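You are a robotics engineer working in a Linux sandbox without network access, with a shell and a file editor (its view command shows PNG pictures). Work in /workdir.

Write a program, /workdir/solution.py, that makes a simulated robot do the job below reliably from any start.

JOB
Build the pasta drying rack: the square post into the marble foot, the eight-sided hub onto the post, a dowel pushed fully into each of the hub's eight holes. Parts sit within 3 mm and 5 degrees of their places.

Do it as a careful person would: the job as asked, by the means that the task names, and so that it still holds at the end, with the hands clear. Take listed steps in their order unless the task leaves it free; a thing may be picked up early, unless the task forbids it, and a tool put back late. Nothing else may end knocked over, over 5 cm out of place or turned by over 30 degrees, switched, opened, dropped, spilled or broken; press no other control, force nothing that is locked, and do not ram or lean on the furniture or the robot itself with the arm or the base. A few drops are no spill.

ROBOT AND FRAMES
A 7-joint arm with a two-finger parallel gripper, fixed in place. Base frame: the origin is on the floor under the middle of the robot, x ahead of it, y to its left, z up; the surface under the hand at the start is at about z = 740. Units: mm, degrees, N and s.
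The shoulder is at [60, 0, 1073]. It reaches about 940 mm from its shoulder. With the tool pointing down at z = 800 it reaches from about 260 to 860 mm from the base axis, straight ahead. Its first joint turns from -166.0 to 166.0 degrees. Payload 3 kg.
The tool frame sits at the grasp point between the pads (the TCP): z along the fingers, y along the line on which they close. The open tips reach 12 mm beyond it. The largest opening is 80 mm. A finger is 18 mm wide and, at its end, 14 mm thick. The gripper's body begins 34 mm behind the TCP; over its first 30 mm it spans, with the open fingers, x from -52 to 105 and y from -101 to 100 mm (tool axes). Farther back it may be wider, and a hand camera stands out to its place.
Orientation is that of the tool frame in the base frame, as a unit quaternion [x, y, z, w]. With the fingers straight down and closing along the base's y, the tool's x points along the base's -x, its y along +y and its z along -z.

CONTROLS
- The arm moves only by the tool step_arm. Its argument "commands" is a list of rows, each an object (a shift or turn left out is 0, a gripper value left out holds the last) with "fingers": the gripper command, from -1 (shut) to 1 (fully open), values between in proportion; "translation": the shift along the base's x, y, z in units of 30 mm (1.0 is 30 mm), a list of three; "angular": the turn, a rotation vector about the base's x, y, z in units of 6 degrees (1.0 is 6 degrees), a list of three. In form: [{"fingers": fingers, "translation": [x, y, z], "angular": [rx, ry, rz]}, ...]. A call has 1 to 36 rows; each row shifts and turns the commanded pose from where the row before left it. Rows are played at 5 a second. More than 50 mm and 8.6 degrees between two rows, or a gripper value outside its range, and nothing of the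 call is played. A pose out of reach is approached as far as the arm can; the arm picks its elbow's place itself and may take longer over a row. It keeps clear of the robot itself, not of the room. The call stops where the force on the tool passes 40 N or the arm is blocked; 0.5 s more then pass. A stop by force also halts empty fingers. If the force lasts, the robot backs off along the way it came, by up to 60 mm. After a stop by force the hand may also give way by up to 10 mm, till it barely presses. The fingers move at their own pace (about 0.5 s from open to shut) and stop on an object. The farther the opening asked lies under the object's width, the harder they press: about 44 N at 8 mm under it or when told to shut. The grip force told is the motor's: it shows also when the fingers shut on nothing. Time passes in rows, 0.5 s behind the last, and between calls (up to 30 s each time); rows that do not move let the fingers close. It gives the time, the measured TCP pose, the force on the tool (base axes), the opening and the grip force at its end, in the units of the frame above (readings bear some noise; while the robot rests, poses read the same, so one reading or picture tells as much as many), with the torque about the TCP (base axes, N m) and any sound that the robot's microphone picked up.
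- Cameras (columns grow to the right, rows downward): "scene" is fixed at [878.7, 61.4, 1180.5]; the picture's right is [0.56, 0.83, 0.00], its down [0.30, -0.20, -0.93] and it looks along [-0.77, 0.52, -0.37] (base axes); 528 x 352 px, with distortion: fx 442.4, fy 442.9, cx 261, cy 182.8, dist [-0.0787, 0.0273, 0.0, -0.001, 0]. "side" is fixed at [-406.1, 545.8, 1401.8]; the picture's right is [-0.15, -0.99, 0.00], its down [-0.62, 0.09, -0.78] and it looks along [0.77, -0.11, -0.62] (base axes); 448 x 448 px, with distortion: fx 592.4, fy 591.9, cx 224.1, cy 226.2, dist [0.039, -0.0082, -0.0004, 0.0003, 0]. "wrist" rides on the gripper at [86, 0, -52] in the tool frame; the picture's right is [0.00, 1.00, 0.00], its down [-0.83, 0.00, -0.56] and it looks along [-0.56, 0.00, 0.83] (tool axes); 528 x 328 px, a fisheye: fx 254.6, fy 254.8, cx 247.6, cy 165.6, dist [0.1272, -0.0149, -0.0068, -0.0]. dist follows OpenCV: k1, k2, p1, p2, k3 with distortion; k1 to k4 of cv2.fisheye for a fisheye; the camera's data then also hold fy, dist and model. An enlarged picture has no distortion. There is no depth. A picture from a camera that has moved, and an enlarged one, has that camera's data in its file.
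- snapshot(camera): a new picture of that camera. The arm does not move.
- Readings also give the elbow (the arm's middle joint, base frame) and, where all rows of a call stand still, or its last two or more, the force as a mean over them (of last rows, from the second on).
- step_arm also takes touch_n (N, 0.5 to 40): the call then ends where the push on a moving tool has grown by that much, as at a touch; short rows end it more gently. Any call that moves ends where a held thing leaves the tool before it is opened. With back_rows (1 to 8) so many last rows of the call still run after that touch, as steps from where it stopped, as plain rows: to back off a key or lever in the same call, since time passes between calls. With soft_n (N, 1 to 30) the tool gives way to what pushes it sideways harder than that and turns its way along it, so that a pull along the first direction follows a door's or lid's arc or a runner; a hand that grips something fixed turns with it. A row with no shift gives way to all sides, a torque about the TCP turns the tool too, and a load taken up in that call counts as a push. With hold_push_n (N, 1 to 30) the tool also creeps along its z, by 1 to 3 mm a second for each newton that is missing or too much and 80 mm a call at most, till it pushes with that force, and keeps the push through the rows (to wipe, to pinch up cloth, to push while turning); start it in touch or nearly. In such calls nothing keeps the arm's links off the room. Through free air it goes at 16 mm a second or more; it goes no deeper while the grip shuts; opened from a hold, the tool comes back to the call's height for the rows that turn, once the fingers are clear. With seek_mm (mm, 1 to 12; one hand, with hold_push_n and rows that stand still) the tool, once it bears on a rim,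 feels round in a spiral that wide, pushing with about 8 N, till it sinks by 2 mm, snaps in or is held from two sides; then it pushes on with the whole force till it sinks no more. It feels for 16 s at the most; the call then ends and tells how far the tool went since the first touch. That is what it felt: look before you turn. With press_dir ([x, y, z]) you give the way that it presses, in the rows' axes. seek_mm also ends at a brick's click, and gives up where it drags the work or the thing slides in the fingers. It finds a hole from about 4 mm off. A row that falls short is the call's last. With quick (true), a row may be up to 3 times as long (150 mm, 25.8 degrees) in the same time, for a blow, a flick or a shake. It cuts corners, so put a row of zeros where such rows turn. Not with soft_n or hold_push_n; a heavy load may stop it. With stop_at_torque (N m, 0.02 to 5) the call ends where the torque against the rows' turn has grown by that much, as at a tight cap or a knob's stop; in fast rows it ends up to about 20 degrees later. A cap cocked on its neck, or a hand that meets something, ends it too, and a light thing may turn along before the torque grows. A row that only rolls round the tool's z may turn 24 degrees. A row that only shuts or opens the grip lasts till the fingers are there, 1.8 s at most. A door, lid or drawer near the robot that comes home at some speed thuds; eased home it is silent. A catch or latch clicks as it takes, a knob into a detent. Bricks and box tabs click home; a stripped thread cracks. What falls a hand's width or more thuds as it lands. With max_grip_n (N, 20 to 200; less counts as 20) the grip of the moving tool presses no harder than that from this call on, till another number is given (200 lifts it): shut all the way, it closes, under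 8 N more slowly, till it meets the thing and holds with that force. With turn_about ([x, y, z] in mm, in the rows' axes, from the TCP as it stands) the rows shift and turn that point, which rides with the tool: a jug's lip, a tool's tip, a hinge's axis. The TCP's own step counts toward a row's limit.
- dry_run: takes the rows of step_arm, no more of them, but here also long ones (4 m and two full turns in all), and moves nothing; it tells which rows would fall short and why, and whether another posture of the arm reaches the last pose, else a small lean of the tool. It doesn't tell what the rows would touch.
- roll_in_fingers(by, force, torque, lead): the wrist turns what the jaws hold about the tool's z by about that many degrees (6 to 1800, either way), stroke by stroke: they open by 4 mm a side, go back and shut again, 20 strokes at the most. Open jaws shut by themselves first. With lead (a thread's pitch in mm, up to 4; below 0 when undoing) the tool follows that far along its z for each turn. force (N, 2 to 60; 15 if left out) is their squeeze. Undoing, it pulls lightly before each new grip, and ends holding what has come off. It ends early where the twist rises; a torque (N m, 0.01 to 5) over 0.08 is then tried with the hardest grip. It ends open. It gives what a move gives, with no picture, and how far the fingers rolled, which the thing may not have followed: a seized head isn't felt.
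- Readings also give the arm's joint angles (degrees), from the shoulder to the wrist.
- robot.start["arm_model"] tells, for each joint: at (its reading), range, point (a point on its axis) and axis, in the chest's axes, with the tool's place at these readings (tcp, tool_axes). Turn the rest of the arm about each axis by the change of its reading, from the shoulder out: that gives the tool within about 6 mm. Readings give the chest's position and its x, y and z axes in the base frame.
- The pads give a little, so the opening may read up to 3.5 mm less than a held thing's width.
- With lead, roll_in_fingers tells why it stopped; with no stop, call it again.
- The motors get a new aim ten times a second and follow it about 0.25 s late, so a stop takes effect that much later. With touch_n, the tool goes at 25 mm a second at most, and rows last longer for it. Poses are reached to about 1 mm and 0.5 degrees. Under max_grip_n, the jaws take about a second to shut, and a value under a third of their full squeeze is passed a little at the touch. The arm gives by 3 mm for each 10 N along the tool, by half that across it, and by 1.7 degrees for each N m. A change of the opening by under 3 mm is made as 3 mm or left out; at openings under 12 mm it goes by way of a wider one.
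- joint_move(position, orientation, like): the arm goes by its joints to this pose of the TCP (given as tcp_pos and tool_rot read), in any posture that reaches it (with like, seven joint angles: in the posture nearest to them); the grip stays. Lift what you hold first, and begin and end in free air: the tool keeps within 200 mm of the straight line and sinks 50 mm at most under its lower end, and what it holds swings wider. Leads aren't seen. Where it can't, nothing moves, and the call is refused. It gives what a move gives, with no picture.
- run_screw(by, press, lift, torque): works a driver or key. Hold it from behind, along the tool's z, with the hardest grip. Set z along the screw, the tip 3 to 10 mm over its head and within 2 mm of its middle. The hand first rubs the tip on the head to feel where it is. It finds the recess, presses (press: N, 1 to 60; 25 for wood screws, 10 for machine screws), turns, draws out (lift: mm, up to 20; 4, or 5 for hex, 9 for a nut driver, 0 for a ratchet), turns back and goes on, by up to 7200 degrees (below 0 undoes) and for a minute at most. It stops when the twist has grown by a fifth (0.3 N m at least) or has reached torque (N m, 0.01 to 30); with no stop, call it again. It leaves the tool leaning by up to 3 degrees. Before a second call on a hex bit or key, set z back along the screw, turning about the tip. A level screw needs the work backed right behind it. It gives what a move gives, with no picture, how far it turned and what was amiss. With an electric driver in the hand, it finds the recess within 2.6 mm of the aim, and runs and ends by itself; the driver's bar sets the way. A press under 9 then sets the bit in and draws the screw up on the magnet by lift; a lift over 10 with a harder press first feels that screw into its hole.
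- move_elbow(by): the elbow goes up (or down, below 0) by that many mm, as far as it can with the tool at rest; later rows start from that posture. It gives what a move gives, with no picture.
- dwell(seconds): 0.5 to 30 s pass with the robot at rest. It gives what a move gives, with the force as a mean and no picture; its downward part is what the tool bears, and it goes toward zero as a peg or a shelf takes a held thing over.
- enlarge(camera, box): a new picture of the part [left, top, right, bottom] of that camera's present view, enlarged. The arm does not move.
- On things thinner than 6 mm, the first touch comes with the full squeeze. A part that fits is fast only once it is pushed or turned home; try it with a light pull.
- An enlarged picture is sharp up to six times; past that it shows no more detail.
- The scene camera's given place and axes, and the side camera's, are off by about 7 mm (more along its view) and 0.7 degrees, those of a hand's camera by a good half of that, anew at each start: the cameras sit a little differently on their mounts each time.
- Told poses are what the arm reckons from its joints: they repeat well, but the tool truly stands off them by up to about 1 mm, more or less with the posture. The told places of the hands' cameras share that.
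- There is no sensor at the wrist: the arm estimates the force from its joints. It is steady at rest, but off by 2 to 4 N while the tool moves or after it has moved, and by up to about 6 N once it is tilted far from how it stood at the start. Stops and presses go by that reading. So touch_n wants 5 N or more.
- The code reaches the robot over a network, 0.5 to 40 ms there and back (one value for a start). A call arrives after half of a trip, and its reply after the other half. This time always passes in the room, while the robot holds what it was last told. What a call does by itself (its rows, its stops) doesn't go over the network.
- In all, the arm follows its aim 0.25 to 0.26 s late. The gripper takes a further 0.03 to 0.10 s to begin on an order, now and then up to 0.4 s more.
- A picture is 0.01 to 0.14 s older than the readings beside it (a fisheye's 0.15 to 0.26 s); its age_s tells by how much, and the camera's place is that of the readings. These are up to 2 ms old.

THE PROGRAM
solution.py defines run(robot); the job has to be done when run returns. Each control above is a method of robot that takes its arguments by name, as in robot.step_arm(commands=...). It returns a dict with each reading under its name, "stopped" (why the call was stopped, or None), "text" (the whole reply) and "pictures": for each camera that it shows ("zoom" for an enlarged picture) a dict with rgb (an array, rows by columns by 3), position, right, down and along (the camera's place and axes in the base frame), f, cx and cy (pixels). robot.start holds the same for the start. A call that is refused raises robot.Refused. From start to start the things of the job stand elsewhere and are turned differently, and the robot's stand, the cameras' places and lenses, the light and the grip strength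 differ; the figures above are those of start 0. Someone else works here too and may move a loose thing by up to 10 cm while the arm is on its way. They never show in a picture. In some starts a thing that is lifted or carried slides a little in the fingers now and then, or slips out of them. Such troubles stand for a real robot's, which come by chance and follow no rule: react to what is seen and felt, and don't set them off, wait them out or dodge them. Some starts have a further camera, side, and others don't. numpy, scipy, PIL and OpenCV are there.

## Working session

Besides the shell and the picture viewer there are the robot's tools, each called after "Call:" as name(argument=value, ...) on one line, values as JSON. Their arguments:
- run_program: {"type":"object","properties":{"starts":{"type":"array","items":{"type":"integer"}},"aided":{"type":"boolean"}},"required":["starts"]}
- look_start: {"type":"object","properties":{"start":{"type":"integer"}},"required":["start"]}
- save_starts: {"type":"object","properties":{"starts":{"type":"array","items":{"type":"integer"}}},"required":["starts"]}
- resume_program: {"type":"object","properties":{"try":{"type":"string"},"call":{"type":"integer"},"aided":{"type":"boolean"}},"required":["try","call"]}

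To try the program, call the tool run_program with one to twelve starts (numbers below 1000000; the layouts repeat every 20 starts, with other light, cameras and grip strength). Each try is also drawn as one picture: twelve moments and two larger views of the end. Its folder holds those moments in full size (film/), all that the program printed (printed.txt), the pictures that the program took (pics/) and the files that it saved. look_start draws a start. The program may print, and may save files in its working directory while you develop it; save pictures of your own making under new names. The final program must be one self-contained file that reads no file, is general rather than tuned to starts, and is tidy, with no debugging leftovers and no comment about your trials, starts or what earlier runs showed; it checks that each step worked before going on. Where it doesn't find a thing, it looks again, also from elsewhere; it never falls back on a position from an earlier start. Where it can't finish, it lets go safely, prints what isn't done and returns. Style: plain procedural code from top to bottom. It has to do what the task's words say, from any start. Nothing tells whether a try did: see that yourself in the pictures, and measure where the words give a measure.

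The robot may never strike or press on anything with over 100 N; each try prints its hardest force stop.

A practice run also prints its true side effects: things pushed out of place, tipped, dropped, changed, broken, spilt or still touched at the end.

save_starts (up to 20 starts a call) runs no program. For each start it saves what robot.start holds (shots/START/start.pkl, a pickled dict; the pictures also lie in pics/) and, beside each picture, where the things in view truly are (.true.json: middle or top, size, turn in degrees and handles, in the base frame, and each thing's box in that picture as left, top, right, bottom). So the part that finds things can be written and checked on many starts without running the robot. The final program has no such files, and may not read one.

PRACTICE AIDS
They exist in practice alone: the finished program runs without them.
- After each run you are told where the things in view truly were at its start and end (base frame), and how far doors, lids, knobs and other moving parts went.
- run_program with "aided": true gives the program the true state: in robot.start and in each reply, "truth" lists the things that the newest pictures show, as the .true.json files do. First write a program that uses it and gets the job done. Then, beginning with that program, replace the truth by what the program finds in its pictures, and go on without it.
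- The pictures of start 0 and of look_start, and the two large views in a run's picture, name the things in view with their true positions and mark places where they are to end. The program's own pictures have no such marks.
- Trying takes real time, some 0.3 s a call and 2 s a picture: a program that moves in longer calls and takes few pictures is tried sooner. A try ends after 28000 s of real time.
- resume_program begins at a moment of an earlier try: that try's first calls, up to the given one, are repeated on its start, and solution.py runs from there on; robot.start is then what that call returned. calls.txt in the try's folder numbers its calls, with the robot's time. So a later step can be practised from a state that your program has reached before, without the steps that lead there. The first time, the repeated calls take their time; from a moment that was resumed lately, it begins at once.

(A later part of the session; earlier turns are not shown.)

```bash
cd /workdir; cat src/30_vision.py src/35_room.py
```

```text
# ---------------------------------------------------------------- pictures

def make_view(picture, mount_error):
    """A picture with its camera's pose, corrected by the error of the camera's mount."""
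    told = pose(picture["position"], np.column_stack([picture["right"], picture["down"], picture["along"]]))
    rgb = picture["rgb"].astype(np.float32)
    return SimpleNamespace(
        told=told, camera=told @ mount_error, rgb=rgb, smooth=cv2.GaussianBlur(rgb, (0, 0), 0.9),
        focal=np.array([picture["f"], picture.get("fy", picture["f"])]),
        centre=np.array([picture["cx"], picture["cy"]]), size=np.array(rgb.shape[1::-1]),
        model=picture.get("model"), dist=picture.get("dist"), tcp=told, boxes=[], beads=np.zeros((0, 4)))


def screened(view, beads):
    """The view, with these beads known to stand in the way."""
    if view is not None:
        view.beads = np.vstack([view.beads, beads])
    return view


def project(view, points):
    c = (np.asarray(points, float) - view.camera[:3, 3]) @ view.camera[:3, :3]
    if view.model == "fisheye":
        k = view.dist
        r = np.maximum(np.linalg.norm(c[..., :2], axis=-1, keepdims=True), 1e-9)
        t = np.minimum(np.arctan2(r, c[..., 2:]), 1.45)
        flat = c[..., :2] / r * t * (1 + t ** 2 * (k[0] + t ** 2 * (k[1] + t ** 2 * (k[2] + t ** 2 * k[3]))))
    else:
        flat = c[..., :2] / np.maximum(c[..., 2:], 1e-3)
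    return flat * view.focal + view.centre


def in_picture(view, pixels, margin=3):
    return ((pixels > margin) & (pixels < view.size - 1 - margin)).all(-1)


def sample(image, pixels):
    pixels = np.clip(pixels, -1e4, 1e4).astype(np.float32)
    return cv2.remap(image, pixels[..., 0], pixels[..., 1], cv2.INTER_LINEAR, borderMode=cv2.BORDER_REPLICATE)


def past_beads(eye, points, beads):
    """Which points the eye sees past the beads."""
    length = np.linalg.norm(points - eye, axis=1, keepdims=True)
    middles = beads[:, :3] - eye
    along = (points - eye) / length @ middles.T
    return ~(((middles ** 2).sum(1) - along ** 2 < beads[:, 3] ** 2) & (along > 0) & (along < length)).any(1)


def unblocked(view, points):
    """Which points the camera sees past the fingers and what they hold."""
    free = past_beads(view.camera[:3, 3], points, view.beads)
    eye = place(inverse(view.tcp), view.camera[:3, 3])
    rays = place(inverse(view.tcp), points) - eye
    for box in view.boxes:
        shares = (box - eye)[:, None] / np.where(abs(rays) < 1e-9, 1e-9, rays)
        free &= shares.min(0).max(1) > np.minimum(shares.max(0).min(1), 1)
    return free


# ---------------------------------------------------------------- the parts' edges

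def line_edge(a, b, count):
    points = np.linspace(a, b, count + 2)[1:-1]
    return points, np.tile(unit(np.subtract(b, a)), (count, 1))


def polygon_edge(sides, half, z, count):
    """Points, tangents and outward normals of a level regular polygon."""
    normals = np.repeat([heading(360 * i / sides) for i in range(sides)], count, 0)
    tangents = np.cross(Z, normals)
    along = np.tile(np.linspace(-0.8, 0.8, count), sides)[:, None] * half * np.tan(np.pi / sides)
    return normals * half + tangents * along + Z * z, tangents, normals


def circle_edge(middle, u, v, radius, count):
    a = np.arange(count)[:, None] * 2 * np.pi / count
    normals = np.cos(a) * u + np.sin(a) * v
    return middle + radius * normals, np.cos(a) * v - np.sin(a) * u, normals


def facing(eye, edge):
    """The cosine under which the eye sees the face at each point of an edge."""
    return (unit(eye - edge[0]) * edge[2]).sum(1)


def pick(edge, chosen):
    return edge[0][chosen], edge[1][chosen]


def join(edges):
    return np.vstack([e[0] for e in edges]), np.vstack([e[1] for e in edges])


def foot_edges(eye):
    top = polygon_edge(4, COLLAR_HALF - 0.25, COLLAR_TOP, 10)
    base = polygon_edge(4, COLLAR_HALF - 0.25, MARBLE_TOP, 5)
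    rim = circle_edge(Z * (MARBLE_TOP - 1.0), X, Y, FOOT_RADIUS - 0.6, 48)
    return join([polygon_edge(4, SOCKET_HALF, COLLAR_TOP, 14), pick(top, facing(eye, top) < -0.05),
                 pick(base, facing(eye, base) > 0.15), pick(rim, facing(eye, rim) < -0.2)])


def hub_edges(eye):
    top = polygon_edge(8, HUB_HALF - 0.1, HUB_TOP - 0.1, 10)
    under = polygon_edge(8, HUB_HALF - 0.1, HUB_UNDERSIDE + 0.3, 6)
    knob = np.array([[0, 0, z, KNOB_RADIUS + 3] for z in (HUB_TOP + 2, HUB_TOP + 10, KNOB_TOP - 8)])
    side = facing(eye, top)
    edges = [pick(top, ((side < -0.03) | (side > 0.25)) & past_beads(eye, top[0], knob)),
             pick(under, facing(eye, under) > 0.15), circle_edge(Z * KNOB_TOP, X, Y, KNOB_RADIUS - 3.0, 20)]
    for k in range(8):
        out = heading(45 * k)
        middle = out * HUB_HALF + Z * HOLE_HEIGHT
        if unit(eye - middle) @ out > 0.3:
            edges.append(circle_edge(middle, np.cross(Z, out), Z, HOLE_RADIUS, 14))
    return join(edges)


def collar_edges(eye):
    """The outline of the square collar under the hub, as far as it shows beneath the octagon."""
    bottom = polygon_edge(4, COLLAR_HALF, 0.0, 14)
    edges = [pick(bottom, facing(eye, bottom) > 0.1)]
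    for k in range(4):
        if (eye @ heading(90 * k) > COLLAR_HALF) != (eye @ heading(90 * k + 90) > COLLAR_HALF):
            corner = heading(90 * k + 45) * COLLAR_HALF * np.sqrt(2)
            edges.append(line_edge(corner, corner + Z * HUB_UNDERSIDE, 14))
    points, tangents = join(edges)
    crossing = points + (eye - points) * (HUB_UNDERSIDE - points[:, 2:]) / (eye[2] - points[:, 2:])
    return pick((points, tangents), np.linalg.norm(crossing[:, :2], axis=1) > 1.1 * HUB_HALF)


def post_edges(eye):
    """The outline of the post, whose edges are rounded."""
    half = np.array([POST_HALF, POST_HALF, POST_LENGTH / 2])
    edges = []
    for i, j, k, count, rounding in ((0, 1, 2, 80, 1.2), (0, 2, 1, 12, 3.0), (1, 2, 0, 12, 3.0)):
        for si, sj in ((1, 1), (1, -1), (-1, 1), (-1, -1)):
            if (si * eye[i] > half[i]) != (sj * eye[j] > half[j]):
                corner = np.zeros(3)
                corner[[i, j]] = si * (half[i] - rounding), sj * (half[j] - rounding)
                along = np.eye(3)[k]
                out = unit(np.cross(along, eye - corner))
                corner = corner + out * rounding * np.sign(out @ corner)
                edges.append(line_edge(corner - along * (half[k] - 2), corner + along * (half[k] - 2), count))
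    return join(edges)


def stand_edges(eye):
    """The foot's edges that show past the post standing in it, and the lower part of that post."""
    post = in_socket(np.eye(4))
    points, tangents = post_edges(place(inverse(post), eye))
    sides, foot = (place(post, points), tangents @ post[:3, :3].T), foot_edges(eye)
    return join([pick(foot, past_beads(eye, foot[0], beads_at(POST, post))),
                 pick(sides, abs(sides[0][:, 2] - COLLAR_TOP - 35) < 30)])


def dowel_edges(eye):
    """The outline of a dowel, whose ends are chamfered."""
    chamfer = 1.5
    half = DOWEL_LENGTH / 2
    toward, across = level(eye), np.cross(Z, level(eye))
    lean = min(DOWEL_RADIUS / np.hypot(eye[0], eye[1]), 0.9)
    edges = []
    for s in (1, -1):
        side = DOWEL_RADIUS * (lean * toward + s * np.sqrt(1 - lean ** 2) * across)
        edges.append(line_edge(side - Z * (half - 2), side + Z * (half - 2), 80))
        height = s * eye[2] - half
        rim = circle_edge(Z * s * half, toward, across, DOWEL_RADIUS - chamfer, 40)
        if height > 0:
            edges.append(pick(rim, rim[2] @ toward < -0.3))
        elif -height < np.hypot(eye[0], eye[1]):
            edges.append(pick(rim, rim[2] @ toward > 0.3))
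    return join(edges)


def end_edges(model):
    """Of a bar's edges, those that run across it."""
    def edges(eye):
        edge = model(eye)
        return pick(edge, abs(edge[1][:, 2]) < 0.5)
    return edges


# ---------------------------------------------------------------- fitting edges

def expected_edges(view, model, T):
    """The model's edge points that the view should show: in the base frame, in pixels, and their normals."""
    eye = view.camera[:3, 3]
    points, tangents = model(place(inverse(T), eye))
    points, tangents = place(T, points), tangents @ T[:3, :3].T
    pixels = project(view, points)
    shown = in_picture(view, pixels) & unblocked(view, points)
    normals = unit(project(view, points + 0.1 * tangents) - pixels)[:, ::-1] * [1, -1]
    return points[shown], pixels[shown], normals[shown]


def match_edges(view, model, T, reach):
    """Looks for the strongest edge within reach (mm) of each expected edge point."""
    points, pixels, normals = expected_edges(view, model, T)
    if len(points) == 0:
        return None
    scale = view.focal[0] / np.linalg.norm(points - view.camera[:3, 3], axis=1)
    span = np.maximum(reach * scale, 2.0)[:, None]
    steps = np.arange(-np.ceil(span.max()) - 1, np.ceil(span.max()) + 1.1, 0.5)
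    line = pixels[:, None] + normals[:, None] * steps[:, None]
    sideways = (normals[:, ::-1] * [1, -1])[:, None]
    profile = sum(sample(view.smooth, line + k * sideways) for k in (-1.5, 0, 1.5)) / 3
    slope = np.linalg.norm(profile[:, 2:] - profile[:, :-2], axis=2)
    steps = steps[1:-1]
    peaks = (slope[:, 1:-1] >= slope[:, :-2]) & (slope[:, 1:-1] > slope[:, 2:]) & (abs(steps[1:-1]) <= span)
    weight = np.sqrt(slope[:, 1:-1]) * peaks * np.exp(-0.5 * (steps[1:-1] / span) ** 2)
    best = weight.argmax(1) + 1
    a, b, c = (slope[np.arange(len(points)), best + k] for k in (-1, 0, 1))
    offset = steps[best] + 0.5 * np.clip(0.5 * (a - c) / np.minimum(a - 2 * b + c, -1e-6), -1, 1)
    found = (weight.max(1) > 0) & (b > 3.0)
    return SimpleNamespace(view=view, points=points, normals=normals, scale=scale, offset=offset, found=found,
                           pixels=pixels + offset[:, None] * normals)


def fit(views, model, start, shift_sd, turn_sd, reaches=(3.0, 2.0, 1.2, 0.7, 0.5), pivot=(0, 0, 0)):
    """The pose near start at which the model's edges lie on the pictures' edges, and the share that do.

    shift_sd and turn_sd tell how far it may differ from start along and about the part's own axes.
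    """
    sd = np.r_[np.broadcast_to(shift_sd, 3), np.broadcast_to(turn_sd, 3)].astype(float)
    pivot = np.array(pivot, float)

    def moved(x):
        return start @ pose(x[:3] + pivot, turn(x[3:])) @ pose(-pivot)

    x = np.zeros(6)
    for reach in reaches:
        matches = [m for m in (match_edges(v, model, moved(x), reach) for v in views) if m]
        if sum(m.found.sum() for m in matches) < 12:
            return start, 0.0
        local = [place(inverse(moved(x)), m.points[m.found]) for m in matches]
        noise = np.concatenate([np.maximum(0.35, 0.2 * reach * m.scale[m.found]) for m in matches])

        def misses(x):
            T = moved(x)
            return np.concatenate([((project(m.view, place(T, p)) - m.pixels[m.found]) * m.normals[m.found]).sum(1)
                                   for m, p in zip(matches, local)]) / noise

        for _ in range(4):
            r = misses(x)
            J = np.column_stack([(misses(x + 0.01 * e) - r) / 0.01 for e in np.eye(6)])
            w = 0.1 / (1 + (r / 2) ** 2) ** 2
            x = x - np.linalg.solve(J.T @ (J * w[:, None]) + np.diag(sd ** -2), J.T @ (w * r) + x / sd ** 2)
    return moved(x), agreement(views, model, moved(x))


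def agreement(views, model, T, tolerance=0.3, fewest=30):
    """The share of the expected edge points that have an edge within the tolerance (mm, or 0.7 pixels)."""
    matches = [m for m in (match_edges(v, model, T, 3 * tolerance) for v in views) if m]
    hits = sum((m.found & (abs(m.offset) < np.maximum(0.7, tolerance * m.scale))).sum() for m in matches)
    return hits / max(sum(len(m.points) for m in matches), fewest)


def level_grid(reach, step):
    ticks = np.arange(-reach, reach + 0.1, step)
    return np.array([(a, b, 0) for a in ticks for b in ticks])


def best_shift(view, model, guesses, shifts, step):
    """Tries each guessed pose with each shift. Gives the one whose edges match the picture best, and its score."""
    scale = view.focal[0] / np.linalg.norm(guesses[0][:3, 3] - view.camera[:3, 3])
    blur = max(0.9, 0.6 * step * scale)
    soft = cv2.GaussianBlur(np.sqrt(view.rgb + 10), (0, 0), blur)
    dx, dy = (cv2.Sobel(soft, -1, *d, scale=blur / 8) for d in ((1, 0), (0, 1)))
    tensor = np.dstack([(dx * dx).sum(2), (dx * dy).sum(2), (dy * dy).sum(2)])
    best, best_score = guesses[0], 0.0
    for T in guesses:
        points, _, normals = expected_edges(view, model, T)
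        if len(points) < 8:
            continue
        g = sample(tensor, project(view, points[::2] + shifts[:, None]))
        nx, ny = normals[::2].T
        across = g[..., 0] * nx ** 2 + 2 * g[..., 1] * nx * ny + g[..., 2] * ny ** 2
        total = g[..., 0] + g[..., 2] + 1e-9
        scores = ((across / total) ** 4 * np.sqrt(total / (total + 0.3))).sum(1) / max(len(nx), 15)
        if scores.max() > best_score:
            best, best_score = shifted(T, shifts[scores.argmax()]), scores.max()
    return best, best_score


# ---------------------------------------------------------------- spotting parts

MAP_STEP = 2.0


def top_map(view, middle, radius, z):
    """The picture laid onto the level plane at height z: its colours, where they are known, and the points."""
    ticks = np.arange(-radius, radius + 0.1, MAP_STEP)
    gx, gy = np.meshgrid(middle[0] + ticks, middle[1] + ticks)
    points = np.dstack([gx, gy, np.full_like(gx, z)])
    pixels = project(view, points)
    known = in_picture(view, pixels, 1)
    known[known] = unblocked(view, points[known])
    return sample(view.smooth, pixels), known, points


def strongest(score, count, spacing):
    """The cells of the highest separate peaks."""
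    score = score.astype(np.float32)
    cells = []
    for _ in range(count):
        row, column = np.unravel_index(score.argmax(), score.shape)
        if score[row, column] <= 0:
            break
        cells.append((row, column))
        cv2.circle(score, (int(column), int(row)), int(spacing / MAP_STEP), 0, -1)
    return cells


def find_blocks(view, part, middle, radius, floor):
    """Poses of the brown blobs that look like the foot or the hub, the likeliest first."""
    size, height, period = (HUB_HALF, HUB_TOP, 45) if part is HUB else (COLLAR_HALF, 45.0, 90)
    colours, known, points = top_map(view, middle, radius, floor + height)
    red, green, blue = np.log(colours + 12).transpose(2, 0, 1)
    brown = (np.clip(np.minimum(red - green, 2 * (green - blue)), 0, 0.45) * known).astype(np.float32)
    blobs = (cv2.GaussianBlur(brown, (0, 0), 0.6 * size / MAP_STEP)
             - cv2.GaussianBlur(brown, (0, 0), 1.5 * size / MAP_STEP))
    found = []
    for cell in strongest(blobs - 0.03, 5, 60):
        guesses = [upright(np.r_[points[cell][:2], floor], yaw) for yaw in np.arange(0, period, 7.5)]
        T, _ = best_shift(view, part.edges, guesses, level_grid(15, 2.5), 2.5)
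        found.append(fit([view], part.edges, T, (10, 10, 6), (0.5, 0.5, 8)))
    return [T for T, quality in sorted(found, key=lambda item: -item[1]) if quality > 0.45]


def find_bars(view, middle, radius, z, length, width, count):
    """Poses of level, light wooden bars of about this size, the clearest first."""
    colours, known, points = top_map(view, middle, radius, z)
    if known.sum() < 100:
        return []
    wood = ((colours[..., 0] - colours[..., 2]) / np.median(colours[known].mean(1))).astype(np.float32)
    side = wood.shape[0]
    flank, cells = int(round((0.75 * width + 5) / MAP_STEP)), int(length / MAP_STEP) | 1
    best, best_angle = np.zeros_like(wood), np.zeros_like(wood)
    for angle in np.arange(0, 180, 2.5):
        M = cv2.getRotationMatrix2D(((side - 1) / 2, (side - 1) / 2), angle, 1)
        valid = cv2.warpAffine(known.astype(np.float32), M, (side, side))
        patch = cv2.blur(cv2.warpAffine(wood, M, (side, side)), (3, max(1, int(width / 4)) | 1))
        ridge = patch - np.maximum(np.roll(patch, flank, 0), np.roll(patch, -flank, 0))
        ridge = valid * np.tanh(np.maximum(ridge, 0) / 0.25)
        beyond = cv2.blur(ridge, (7, 1))
        beyond = np.roll(beyond, cells // 2 + 5, 1) + np.roll(beyond, -(cells // 2 + 5), 1)
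        score = cv2.blur(ridge, (cells, 1), borderType=cv2.BORDER_CONSTANT) - 0.2 * beyond
        score = cv2.warpAffine(score, M, (side, side), flags=cv2.INTER_LINEAR | cv2.WARP_INVERSE_MAP)
        best_angle[score > best] = angle
        best = np.maximum(best, score)
    bars = []
    while len(bars) < count and best.max() > 0.4:
        cell = np.unravel_index(best.argmax(), best.shape)
        bars.append(pose(points[cell], axes(heading(best_angle[cell]), Z)))
        parallel = abs(wrap(best_angle - best_angle[cell], 180)) < 20
        best[(distance_to_segment(points, *ends(bars[-1], 1.3 * length)) < width) & parallel] = 0
    return bars


# ---------------------------------------------------------------- keeping clear

def bead_ring(count, radius, z, size, first=0.0):
    return [[*(heading(first + 360 * i / count) * radius + Z * z), size] for i in range(count)]


def bead_row(length, size, count):
    return [[0, 0, z, size] for z in np.linspace(size - length / 2, length / 2 - size, count)]


# Each part with its edges, how far a fit may shift and turn it as it lies, the share of its edges that must be
# seen, the beads (middle and radius) that stand for its body, and the fingers' opening on it and round it.
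FOOT = SimpleNamespace(
    name="foot", edges=foot_edges, shift_sd=(5, 5, 3), turn_sd=(0.3, 0.3, 5), least=0.72,
    beads=np.array(bead_ring(40, 75, 24.5, 6) + bead_ring(12, 50, 14, 16) + bead_ring(4, 21, 49, 8, 45)))
STAND = SimpleNamespace(
    name="foot with the post", edges=stand_edges, shift_sd=(5, 5, 3), turn_sd=(0.3, 0.3, 5), least=0.62,
    beads=FOOT.beads)
POST = SimpleNamespace(
    name="post", edges=post_edges, shift_sd=(1, 5, 5), turn_sd=(3, 0.3, 0.5), least=0.68,
    beads=np.array(bead_row(POST_LENGTH + 12, 16, 28)), width=2 * POST_HALF, opening=40.0)
HUB = SimpleNamespace(
    name="hub", edges=hub_edges, shift_sd=(5, 5, 3), turn_sd=(1, 1, 4), least=0.68,
    beads=np.array(bead_ring(16, 31, 40, 13) + bead_ring(4, 18, 9, 12, 45) + bead_ring(8, 9, 74, 4)
                   + [[0, 0, 22, 26], [0, 0, 52, 14], [0, 0, 64, 14]]), width=2 * KNOB_RADIUS, opening=46.0)
DOWEL = SimpleNamespace(
    name="dowel", edges=dowel_edges, shift_sd=(3, 4, 4), turn_sd=(3, 0.5, 0.01), least=0.68,
    beads=np.array(bead_row(DOWEL_LENGTH + 4, DOWEL_RADIUS, 32)), width=2 * DOWEL_RADIUS, opening=20.0)


def beads_at(part, T):
    return np.column_stack([place(T, part.beads[:, :3]), part.beads[:, 3]])


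def beads_of(things):
    return np.vstack([[[0, 0, 0, 0]]] + [beads_at(part, T) for part, T in things])


def spokes(scene):
    """The dowels in the hub."""
    return [(DOWEL, scene.hub @ T) for T in scene.filled.values()]


def obstacles(scene, but=None):
    """The beads of all known things, but for any that has the given pose."""
    things = [(FOOT, scene.foot), (POST, scene.post), (HUB, scene.hub)] + [(DOWEL, T) for T in scene.loose]
    return beads_of([(part, T) for part, T in things + spokes(scene)
                     if T is not None and (but is None or apart(T, but) > 1)])


def hand_clearance(T, opening, load, beads, table):
    """The least distance from the hand, and what it holds, to the beads and the table."""
    boxes = np.concatenate([HAND + [[-2], [2]], finger_boxes(opening)])
    local = place(inverse(T), beads[:, :3])[:, None]
    outside = np.linalg.norm(np.maximum(np.maximum(boxes[:, 0] - local, local - boxes[:, 1]), 0), axis=2)
    gap = min((outside - beads[:, 3:]).min(), (boxes * T[2, :3]).min(1).sum(1).min() + T[2, 3] - table)
    if load:
        held = beads_at(load.part, T @ load.held)
        gap = min(gap, (np.linalg.norm(held[:, None, :3] - beads[:, :3], axis=2) - held[:, 3:] - beads[:, 3]).min())
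    return gap


def arm_clearance(arm, joints, beads, table):
    """The least distance from the wrist and the forearm to the beads, or to small things on the table."""
    T, points, directions = chain(arm, joints)
    elbow, wrist, forearm, bulge = points[3], points[5], directions[4], points[5] + 82 * directions[5]
    links = [(place(T, -Z * 140), place(T, -Z * 225), 58), (place(T, -Z * WRIST_BEHIND), wrist, 62),
             (wrist, bulge, 66), (bulge, wrist - 210 * forearm, 58), (wrist - 200 * forearm, elbow, 70)]
    return min(min((distance_to_segment(beads[:, :3], a, b) - beads[:, 3]).min(), min(a[2], b[2]) - table - 30) - size
               for a, b, size in links)


def rehearse(arm, scene, path, joints, opening, load, but=None):
    """Follows the path in thought. Gives the least clearance on it and the joint angles at its end."""
    beads, least = obstacles(scene, but), np.inf
    for T in path:
        joints = solve(arm, T, joints)
        if joints is None:
            return -np.inf, None
        least = min(least, hand_clearance(T, opening, load, beads, scene.table),
                    arm_clearance(arm, joints, beads, scene.table) - 4)
    return least, joints


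def best_posture(arm, scene, path, opening, load=None, but=None):
    """The joint angles from which the path is best followed, or None, and their merit (up to about 30)."""
    best, best_merit = None, -np.inf
    stretch = min(stretch_left(arm, T) for T in path)
    for joints in postures(arm, path[0]) if stretch > 1 else []:
        gap, last = rehearse(arm, scene, path, joints, opening, load, but)
        if gap > 0:
            room = min(joint_room(arm, joints), joint_room(arm, last), stretch)
            merit = min(room, 20) - 0.3 * abs(joints[2]) + 0.3 * min(gap, 30)
            if merit > best_merit:
                best, best_merit = joints, merit
    return best, best_merit


def way_up(arm, scene, T, joints, opening, load, inward=None):
    """The corners of a way from the pose up into the free air, the joint angles there, and its clearance.

    Nothing is known of what stands beyond the parts, so from far out the way leads toward the robot first.
    """
    drift = (toward_robot(arm, T) if inward is None else inward) * np.clip(distance_out(arm, T) - 520, 0, 200)
    away = np.zeros(3) if scene.foot is None else level(T[:3, 3] - scene.foot[:3, 3])
    height = max(scene.table + FREE_HEIGHT - T[2, 3], 0)
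    best = [], None, -np.inf
    for aside in (0, 40, 80, 120):
        for climb, share in ((80, 1), (20, 1), (120, 1), (height, 0)):
            corner = shifted(T, share * drift + aside * away + Z * min(climb, height))
            top = shifted(T, drift + aside * away + Z * height)
            gap, last = rehearse(arm, scene, straight(T, corner, 25) + straight(corner, top, 25), joints, opening, load)
            if gap > best[2] + 2:
                best = [corner, top], last, gap
            if gap > 10:
                return best
    return best


def rise(arm, scene, inward=None):
    """Takes the hand up into the free air, feeling its way where there is little room."""
    corners, _, gap = way_up(arm, scene, arm.aim, arm.joints, arm.opening, arm.load, inward)
    for T in corners or [shifted(arm.aim, Z * max(scene.table + FREE_HEIGHT - arm.aim[2, 3], 0))]:
        if apart(T, arm.aim) > 1:
            move(arm, T, 30 if gap > 5 else 5, **({} if gap > 5 else {"touch_n": 10}))


def travel(arm, scene, T, joints, inward=None):
    """Takes the hand to the pose: straight if it is near and the way is clear, else over everything."""
    if apart(arm.aim, T) < 220 and np.linalg.norm(difference(arm.aim, T)[1]) < 75:
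        gap, last = rehearse(arm, scene, straight(arm.aim, T, 25), arm.joints, arm.opening, arm.load)
        if gap > 10 and abs(last - joints).max() < 25:
            return move(arm, T)
    corners, high_joints, gap = way_up(arm, scene, T, joints, arm.opening, arm.load, inward)
    if gap < 0:
        raise Trouble("there is no clear way")
    rise(arm, scene)
    jump(arm, corners[1], high_joints)
    if apart(corners[0], arm.aim) > 5:
        move(arm, corners[0])
    move(arm, T, 20)


def visit(arm, scene, choices):
    """Takes the hand to the first of these poses that it can reach with room to spare. Tells whether it did."""
    for T in choices:
        if apart(T, arm.aim) < 5 and np.linalg.norm(difference(arm.aim, T)[1]) < 3:
            return True
        joints, merit = best_posture(arm, scene, [T], arm.opening, arm.load)
        if merit > 15 and way_up(arm, scene, T, joints, arm.opening, arm.load)[2] > 8:
            travel(arm, scene, T, joints)
            return True
    return False
```

```bash
cd /workdir; cat src/40_find.py src/45_grip.py src/50_post.py
```

```text
# ---------------------------------------------------------------- finding and measuring

def shows_end(view, part, T):
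    return len(expected_edges(view, end_edges(part.edges), T)[0]) >= 6


def fit_bar(views, part, T, shift_sd, turn_sd, pivot=(0, 0, 0)):
    """Fits a post or dowel that may have slid along its length. An end that should show must be found."""
    T, _ = fit(views, part.edges, T, shift_sd, turn_sd, (3.0, 2.0, 1.0), pivot)
    with_end = [view for view in views if shows_end(view, part, T)]
    if with_end:
        T, _ = best_shift(with_end[0], part.edges, [T], np.arange(-24, 24.1, 1.0)[:, None] * T[:3, 2], 1.0)
    T, quality = fit(views, part.edges, T, shift_sd, turn_sd, (2.0, 1.2, 0.7, 0.5), pivot)
    if with_end and agreement(with_end, end_edges(part.edges), T, 0.6, 8) < 0.35:
        quality *= 0.8
    return T, quality


def locate(view, part, guess, slack):
    """The part's pose, within slack (mm) of the guess, or None if the picture doesn't show it there."""
    if view is None:
        return None
    guesses = [turned(guess, Z * angle, guess[:3, 3]) for angle in (0, -2, 2)]
    T, _ = best_shift(view, part.edges, guesses, level_grid(slack, 1.5), 1.5)
    if part is POST or part is DOWEL:
        T, quality = fit_bar([view], part, T, part.shift_sd, part.turn_sd)
        quality *= agreement([view], end_edges(part.edges), T, 0.6, 8) > 0.4
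    else:
        T, quality = fit([view], part.edges, T, part.shift_sd, part.turn_sd)
    return T if quality > part.least else None


def view_of(arm, part, T, border):
    return close_view(arm, beads_at(part, T)[:, :3], part.beads[:, 3].min() + border)


def measure(arm, part, guess, behind=()):
    """Measures a part that should be in view at the guessed pose, maybe partly behind other things."""
    T = locate(screened(view_of(arm, part, guess, 20), beads_of(behind)), part, guess, 12)
    if T is None:
        raise Trouble(f"the {part.name} isn't where it was")
    return T


def along_ray(first, second, part, T, spot, pitches):
    """Settles what a first view of a bar leaves open, its distance and its pitch, by a second view."""
    ray = unit(spot - first.camera[:3, 3])
    guesses = [turned(T, unit(np.cross(ray, T[:3, 2])) * pitch, spot) for pitch in pitches]
    return best_shift(second, part.edges, guesses, np.arange(-21, 21.1, 1.5)[:, None] * ray, 1.0)[0]


def lookouts(arm, scene, spot, floor):
    """Takes the hand to one high place after another, first over the spot, and yields where it looks."""
    side = azimuth(spot - arm.points[0])
    reach = np.clip(np.linalg.norm((spot - arm.points[0])[:2]), 480, 740)
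    height = max(scene.table + FREE_HEIGHT + 100 - floor, 440)
    for swing, nearer in ((0, 0), (-18, 0), (18, 0), (0, 170), (-40, 60), (40, 60), (-70, 100), (70, 100)):
        middle = np.r_[arm.points[0, :2], floor] + heading(side + swing) * (reach - nearer)
        choices = [looking_at(arm, middle, hanging(side + swing + camera_side, tilt), height, -10)
                   for camera_side, tilt in ((0, -25), (-30, -25), (0, -35), (0, -45), (-90, -25), (180, -15))]
        if visit(arm, scene, choices):
            yield middle


def search(arm, scene, part, spot, floor, count=1, last_seen=()):
    """Looks for so many parts of a kind on a level floor, near the spot first. Gives the poses of those found."""
    found = []
    for middle in lookouts(arm, scene, spot, floor):
        view = wide_view(arm)
        if part is POST:
            guesses = find_bars(view, middle, 450, floor + POST_HALF, POST_LENGTH, POST.width, 5)
        elif part is DOWEL:
            guesses = find_bars(view, middle, 450, floor + DOWEL_ON_REST, DOWEL_LENGTH, DOWEL.width, 16)
        else:
            guesses = find_blocks(view, part, middle, 450, floor)
        for guess in guesses + [T for T in last_seen if T is not None]:
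            if all(apart(guess, other) > 12 for other in found):
                T = locate(view_of(arm, part, guess, 30), part, guess, 7.5)
                if T is not None and all(apart(T, other) > 9 for other in found):
                    ray, lower = T[:3, 3] - view.camera[:3, 3], floor + DOWEL_ON_REST - T[2, 3]
                    found.append(shifted(T, ray * lower / ray[2]) if part is DOWEL and abs(lower) < 7 else T)
            if len(found) == count:
                return found
    return found


def find(arm, scene, part, spot, last_seen=None):
    found = search(arm, scene, part, spot, scene.table, 1, [last_seen])
    if not found:
        raise Trouble(f"the {part.name} is nowhere to be seen")
    return found[0]


def solve_mount(views, foot):
    """The mount's error and the foot's pose that best explain all views, and the worst view's misfit (mm)."""
    error = inverse(views[0].told) @ views[0].camera
    x = np.r_[error[:3, 3], rotvec(error[:3, :3]), foot[:3, 3], azimuth(foot[:3, 0]), np.zeros(3 * len(views))]
    matches = [match_edges(view, foot_edges, view.foot, 0.5) for view in views]
    local = [place(inverse(m.view.foot), m.points[m.found]) for m in matches]

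    def misses(x):
        parts = [x[:3] / [4, 4, 8], x[3:6] / 0.6, [(x[8] - TABLE) / 3], x[10:] / 0.15]
        for k, (m, points) in enumerate(zip(matches, local)):
            m.view.camera = m.view.told @ pose(x[:3], turn(x[3:6]))
            pixels = project(m.view, place(upright(x[6:9] + x[10 + 3 * k:13 + 3 * k], x[9]), points))
            parts.append(np.arcsinh(((pixels - m.pixels[m.found]) * m.normals[m.found]).sum(1)))
        return np.concatenate(parts)

    x = least_squares(misses, x, max_nfev=40).x
    return pose(x[:3], turn(x[3:6])), upright(x[6:9], x[9]), np.linalg.norm(x[10:].reshape(-1, 3), axis=1).max()


def calibrate(arm, scene):
    """Learns how the hand camera sits on its mount, by looking at the foot from several sides."""
    inward = azimuth(toward_robot(arm, scene.foot))
    views = []
    for side, tilt, roll, distance, raised in ((180, -20, 0, 300, 12), (180, -20, 0, 170, 0), (120, -5, 0, 175, -8),
                                               (60, -15, -15, 170, 10), (0, 22, 0, 200, 0), (-50, 0, 15, 170, 10),
                                               (0, 0, 0, 180, 0), (0, 0, 0, 330, 0)):
        T = looking_at(arm, place(scene.foot, Z * 50), hanging(inward + side, tilt, roll), distance, raised)
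        if visit(arm, scene, [T]):
            view = view_of(arm, FOOT, scene.foot, 15)
            view.foot = locate(view, FOOT, scene.foot, 15)
            if view.foot is not None:
                views.append(view)
                scene.foot = view.foot
    if len(views) < 5:
        raise Trouble("the foot can't be seen from enough sides")
    mount_error, foot, misfit = solve_mount(views, scene.foot)
    if misfit > 2.0:
        raise Trouble("the views of the foot don't agree")
    arm.mount_error, arm.calibrated, scene.foot, scene.table = mount_error, True, foot, foot[2, 3]


# ---------------------------------------------------------------- gripping

HOVER = 36.0


def bar_in_hand(pitch, offset, depth):
    """A bar between the pads, so deep beyond the TCP, with its z pitched from the tool's x toward the tool's z."""
    along = turn(-Y * pitch) @ X
    return pose(Z * depth + along * offset, axes(along, -Z))


def bar_grip(arm, bar, sign, lean, held):
    """A grip on a lying bar, with the hand leaning toward the robot, and the low way to it from that side."""
    inward = level(np.cross(bar[:3, 2], Z))
    inward *= 1 if inward @ toward_robot(arm, bar) > 0 else -1
    grip = pose(bar[:3, 3], axes(sign * bar[:3, 2], Z + inward * np.tan(np.radians(lean)))) @ inverse(held)
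    path = [shifted(backed(grip, HOVER), inward * 80 + Z * 35), backed(grip, HOVER), grip]
    return SimpleNamespace(bar=bar, held=held, grip=grip, inward=inward, path=path, joints=None)


def can_follow(arm, scene, part, plan):
    """Whether the arm can get to a grip on a bar. Notes the posture for it in the plan."""
    plan.joints, plan.merit = best_posture(arm, scene, plan.path, part.opening, but=plan.bar)
    return plan.joints is not None and way_up(
        arm, scene, plan.path[0], plan.joints, part.opening, None, plan.inward)[2] > 4


def close_in(arm, scene, part, plan):
    """Brings the hand over a bar, and measures the bar from two places on the way."""
    set_fingers(arm, part.opening)
    travel(arm, scene, plan.path[0], plan.joints, plan.inward)
    first = view_of(arm, part, plan.bar, 20)
    T, _ = best_shift(first, part.edges, [plan.bar], level_grid(9, 1.5), 1.5)
    T, quality = fit_bar([first], part, T, part.shift_sd, part.turn_sd)
    if quality > 0.55:
        move(arm, plan.path[1], 5, touch_n=9)
        second = view_of(arm, part, T, 16)
        T = along_ray(first, second, part, T, T[:3, 3], (0, -3, 3, -6, 6, -9, 9, -12, 12))
        T, quality = fit_bar([first, second], part, T, 4, (3, 3, part.turn_sd[2]))
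    if quality < 0.6:
        raise Trouble(f"the {part.name} isn't where it was")
    return T


def grasp(arm, part, grip, held):
    """Goes down onto a part, shuts the fingers and checks the grip. held is its pose in the tool frame."""
    move(arm, backed(grip, HOVER), 12)
    steer(arm, [backed(grip, HOVER - 3), backed(grip, HOVER - 6)])
    touched = glide(arm, arm.aim @ pose(Z * (HOVER - 6)), 4, touch_n=8)
    if touched and apart(arm.tcp, grip) > 4:
        move(arm, backed(arm.aim, HOVER), 8)
        raise Trouble(f"the hand met something on its way to the {part.name}")
    set_fingers(arm, 0)
    if not -2.5 < arm.opening - part.width < 1.2:
        set_fingers(arm, part.opening)
        move(arm, backed(arm.aim, HOVER), 8)
        raise Trouble(f"the fingers didn't get hold of the {part.name}")
    miss = inverse(arm.tcp) @ grip
    held = pose(miss[:3, 3] * [1, 0, 1], turn(rotvec(miss[:3, :3]) * Y)) @ held
    arm.load = SimpleNamespace(part=part, held=held, taken_at=arm.tcp, failures=0)


def load_views(arm, groups, border):
    """An enlarged picture of each group of points on what the hand holds."""
    views = [close_view(arm, place(arm.tcp @ arm.load.held, points), border) for points in groups]
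    views = [view for view in views if view is not None]
    if not views:
        raise Trouble(f"the {arm.load.part.name} can't be seen in the hand")
    for view in views:
        view.beads = view.beads[:0]
    return views


def update_load(arm, T, quality):
    if quality < 0.5:
        raise Trouble(f"the {arm.load.part.name} can't be made out in the hand")
    arm.load.held = inverse(arm.tcp) @ T


def look_at_held_bar(arm):
    """Measures how a bar lies between the pads, which leave it free to slide and swing in their plane."""
    part, gripped = arm.load.part, Z * inverse(arm.load.held)[2, 3]
    stretches = [np.linspace(gripped, end[:3], 12) for end in part.beads[[0, -1]]]
    views = load_views(arm, stretches, part.width / 2 + 6)
    T, quality = fit_bar(views, part, arm.tcp @ arm.load.held, (4, 0.5, 4), (0.5, 4, part.turn_sd[2]), gripped)
    update_load(arm, T, quality)


def seat(arm, home, depth):
    """Lowers the held part into a fit of this depth and presses it home. Gives how far above home it stays."""
    def hand_at(gap):
        return shifted(home, Z * (depth + gap)) @ inverse(arm.load.held)

    def height():
        return (arm.tcp @ arm.load.held - home)[2, 3]

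    move(arm, hand_at(13), 5)
    steer(arm, [hand_at(10), hand_at(7), hand_at(4)])
    glide(arm, shifted(arm.aim, -Z * (depth + 8)), 2.5, touch_n=8)
    if height() > depth - 5:
        press_down(arm, 15, 1, seek_mm=5)
    if height() < depth - 5:
        press_down(arm, 15, 3)
    return height()


def put_back(arm, scene):
    """Lays what the hand holds down where it was taken from."""
    spot, part = arm.load.taken_at, arm.load.part
    joints, _ = best_posture(arm, scene, [shifted(spot, Z * 40)], arm.opening)
    if joints is None:
        raise Trouble("there is no way back")
    travel(arm, scene, shifted(spot, Z * 40), joints)
    glide(arm, spot, 3, touch_n=6)
    set_fingers(arm, part.opening)
    move(arm, backed(arm.aim, HOVER), 10)


# ---------------------------------------------------------------- the post

def plan_standing(arm, scene, held):
    """The best quarter turn for standing up the post so held, with the posture for it; None if there is none."""
    best, best_merit = None, -np.inf
    for quarter in range(4):
        low = in_socket(scene.foot, quarter) @ inverse(held)
        facing_out = -level(low[:3, 2]) @ toward_robot(arm, low)
        if facing_out > -0.35:
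            path = [shifted(low, Z * (SOCKET_DEPTH + 60)), low, backed(low, 70)]
            joints, merit = best_posture(arm, scene, path, 50, but=scene.post)
            if merit + 15 * facing_out > best_merit:
                best, best_merit = (quarter, joints), merit + 15 * facing_out
    return best


def plan_post_grip(arm, scene):
    """The best grip on the lying post from which it can be stood up.

    Fingers that slant toward the end that will go down keep the wrist high at the foot. A leaning hand reaches
    farther; the post then rolls flat against the pads as they shut. The room round the foot is meant for the
    rack and so is free: the hand keeps abreast of the foot if it can.
    """
    beads, plans, standing = obstacles(scene, scene.post), [], {}
    for sign, slant, offset, lean in product((1, -1), (20, 10, 0), range(0, 91, 15), range(0, 28, 3)):
        for depth in (6, 9, 12, 15):
            plan = bar_grip(arm, scene.post, sign, lean, bar_in_hand(180 - slant, offset, depth))
            stretch = stretch_left(arm, plan.grip)
            gap = hand_clearance(plan.grip, POST.opening, None, beads, scene.table) if stretch > 1 else 0
            if gap > 0:
                astray = abs((backed(plan.grip, 120) - scene.foot)[:3, 3] @ scene.post[:3, 2])
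                merit = (2 * min(gap, 6) + 0.7 * min(stretch, 15) + 0.8 * min(lean, 9) + 0.2 * slant - 0.03 * offset
                         - 0.06 * depth ** 2 - 0.003 * max(astray - 40, 0) ** 2
                         - 15 * sum(apart(plan.grip, T) < 12 for T in scene.tried))
                plans.append((merit, (slant, offset), plan))
            if gap > 6 or stretch < -5:
                break
    best, best_merit = None, -np.inf
    for merit, kind, plan in sorted(plans, key=lambda item: -item[0]):
        if merit > best_merit:
            if kind not in standing:
                standing[kind] = plan_standing(arm, scene, plan.held)
            if standing[kind] and can_follow(arm, scene, POST, plan):
                merit -= 0.2 * abs(plan.joints[2])
                best, best_merit = (plan, merit) if merit > best_merit else (best, best_merit)
    if best is None:
        raise Trouble("the post lies where the hand can't grip it")
    return best


def pick_post(arm, scene):
    for _ in range(3):
        plan = plan_post_grip(arm, scene)
        scene.post = close_in(arm, scene, POST, plan)
        if apart(scene.post, plan.bar) < 4:
            break
    scene.tried.append(plan.grip)
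    grasp(arm, POST, scene.post @ inverse(plan.bar) @ plan.grip, plan.held)
    scene.post = None
    move(arm, shifted(arm.aim, Z * 40), 5, touch_n=12)
    look_at_held_bar(arm)
    rise(arm, scene, plan.inward)


def look_at_socket(arm, scene, above, joints):
    """Measures the foot with the hand turned as it will be for the post, but off to one side."""
    back = -level(above[:3, 2])
    for side, behind in product((110, -110, 80, -80), (80, 30)):
        T = shifted(above, back * behind + np.cross(Z, back) * side + Z * 20)
        gap, there = rehearse(arm, scene, straight(above, T), joints, arm.opening, arm.load)
        if gap > 10:
            travel(arm, scene, T, there)
            scene.foot = measure(arm, FOOT, scene.foot)
            return
    raise Trouble("there is no room to look at the foot")


def stand_post(arm, scene):
    """Sets the held post into the foot."""
    plan = plan_standing(arm, scene, arm.load.held)
    if plan is None:
        raise Trouble("the post can't be stood up from this grip")
    quarter, joints = plan

    def hand_at(gap):
        return shifted(in_socket(scene.foot, quarter), Z * (SOCKET_DEPTH + gap)) @ inverse(arm.load.held)

    look_at_socket(arm, scene, hand_at(60), joints)
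    move(arm, hand_at(60), 20)
    move(arm, hand_at(25), 10)
    look_at_held_bar(arm)
    if seat(arm, in_socket(scene.foot, quarter), SOCKET_DEPTH) > 18:
        move(arm, shifted(arm.aim, Z * 70), 5)
        raise Trouble("the post didn't go into the foot")
    move(arm, shifted(arm.aim, Z * 2), 2)
    set_fingers(arm, 50)
    scene.post, scene.post_stands = in_socket(scene.foot, quarter), True
    move(arm, backed(arm.aim, 70), 10)
    scene.foot = measure(arm, STAND, scene.foot)
    scene.post = in_socket(scene.foot)
```

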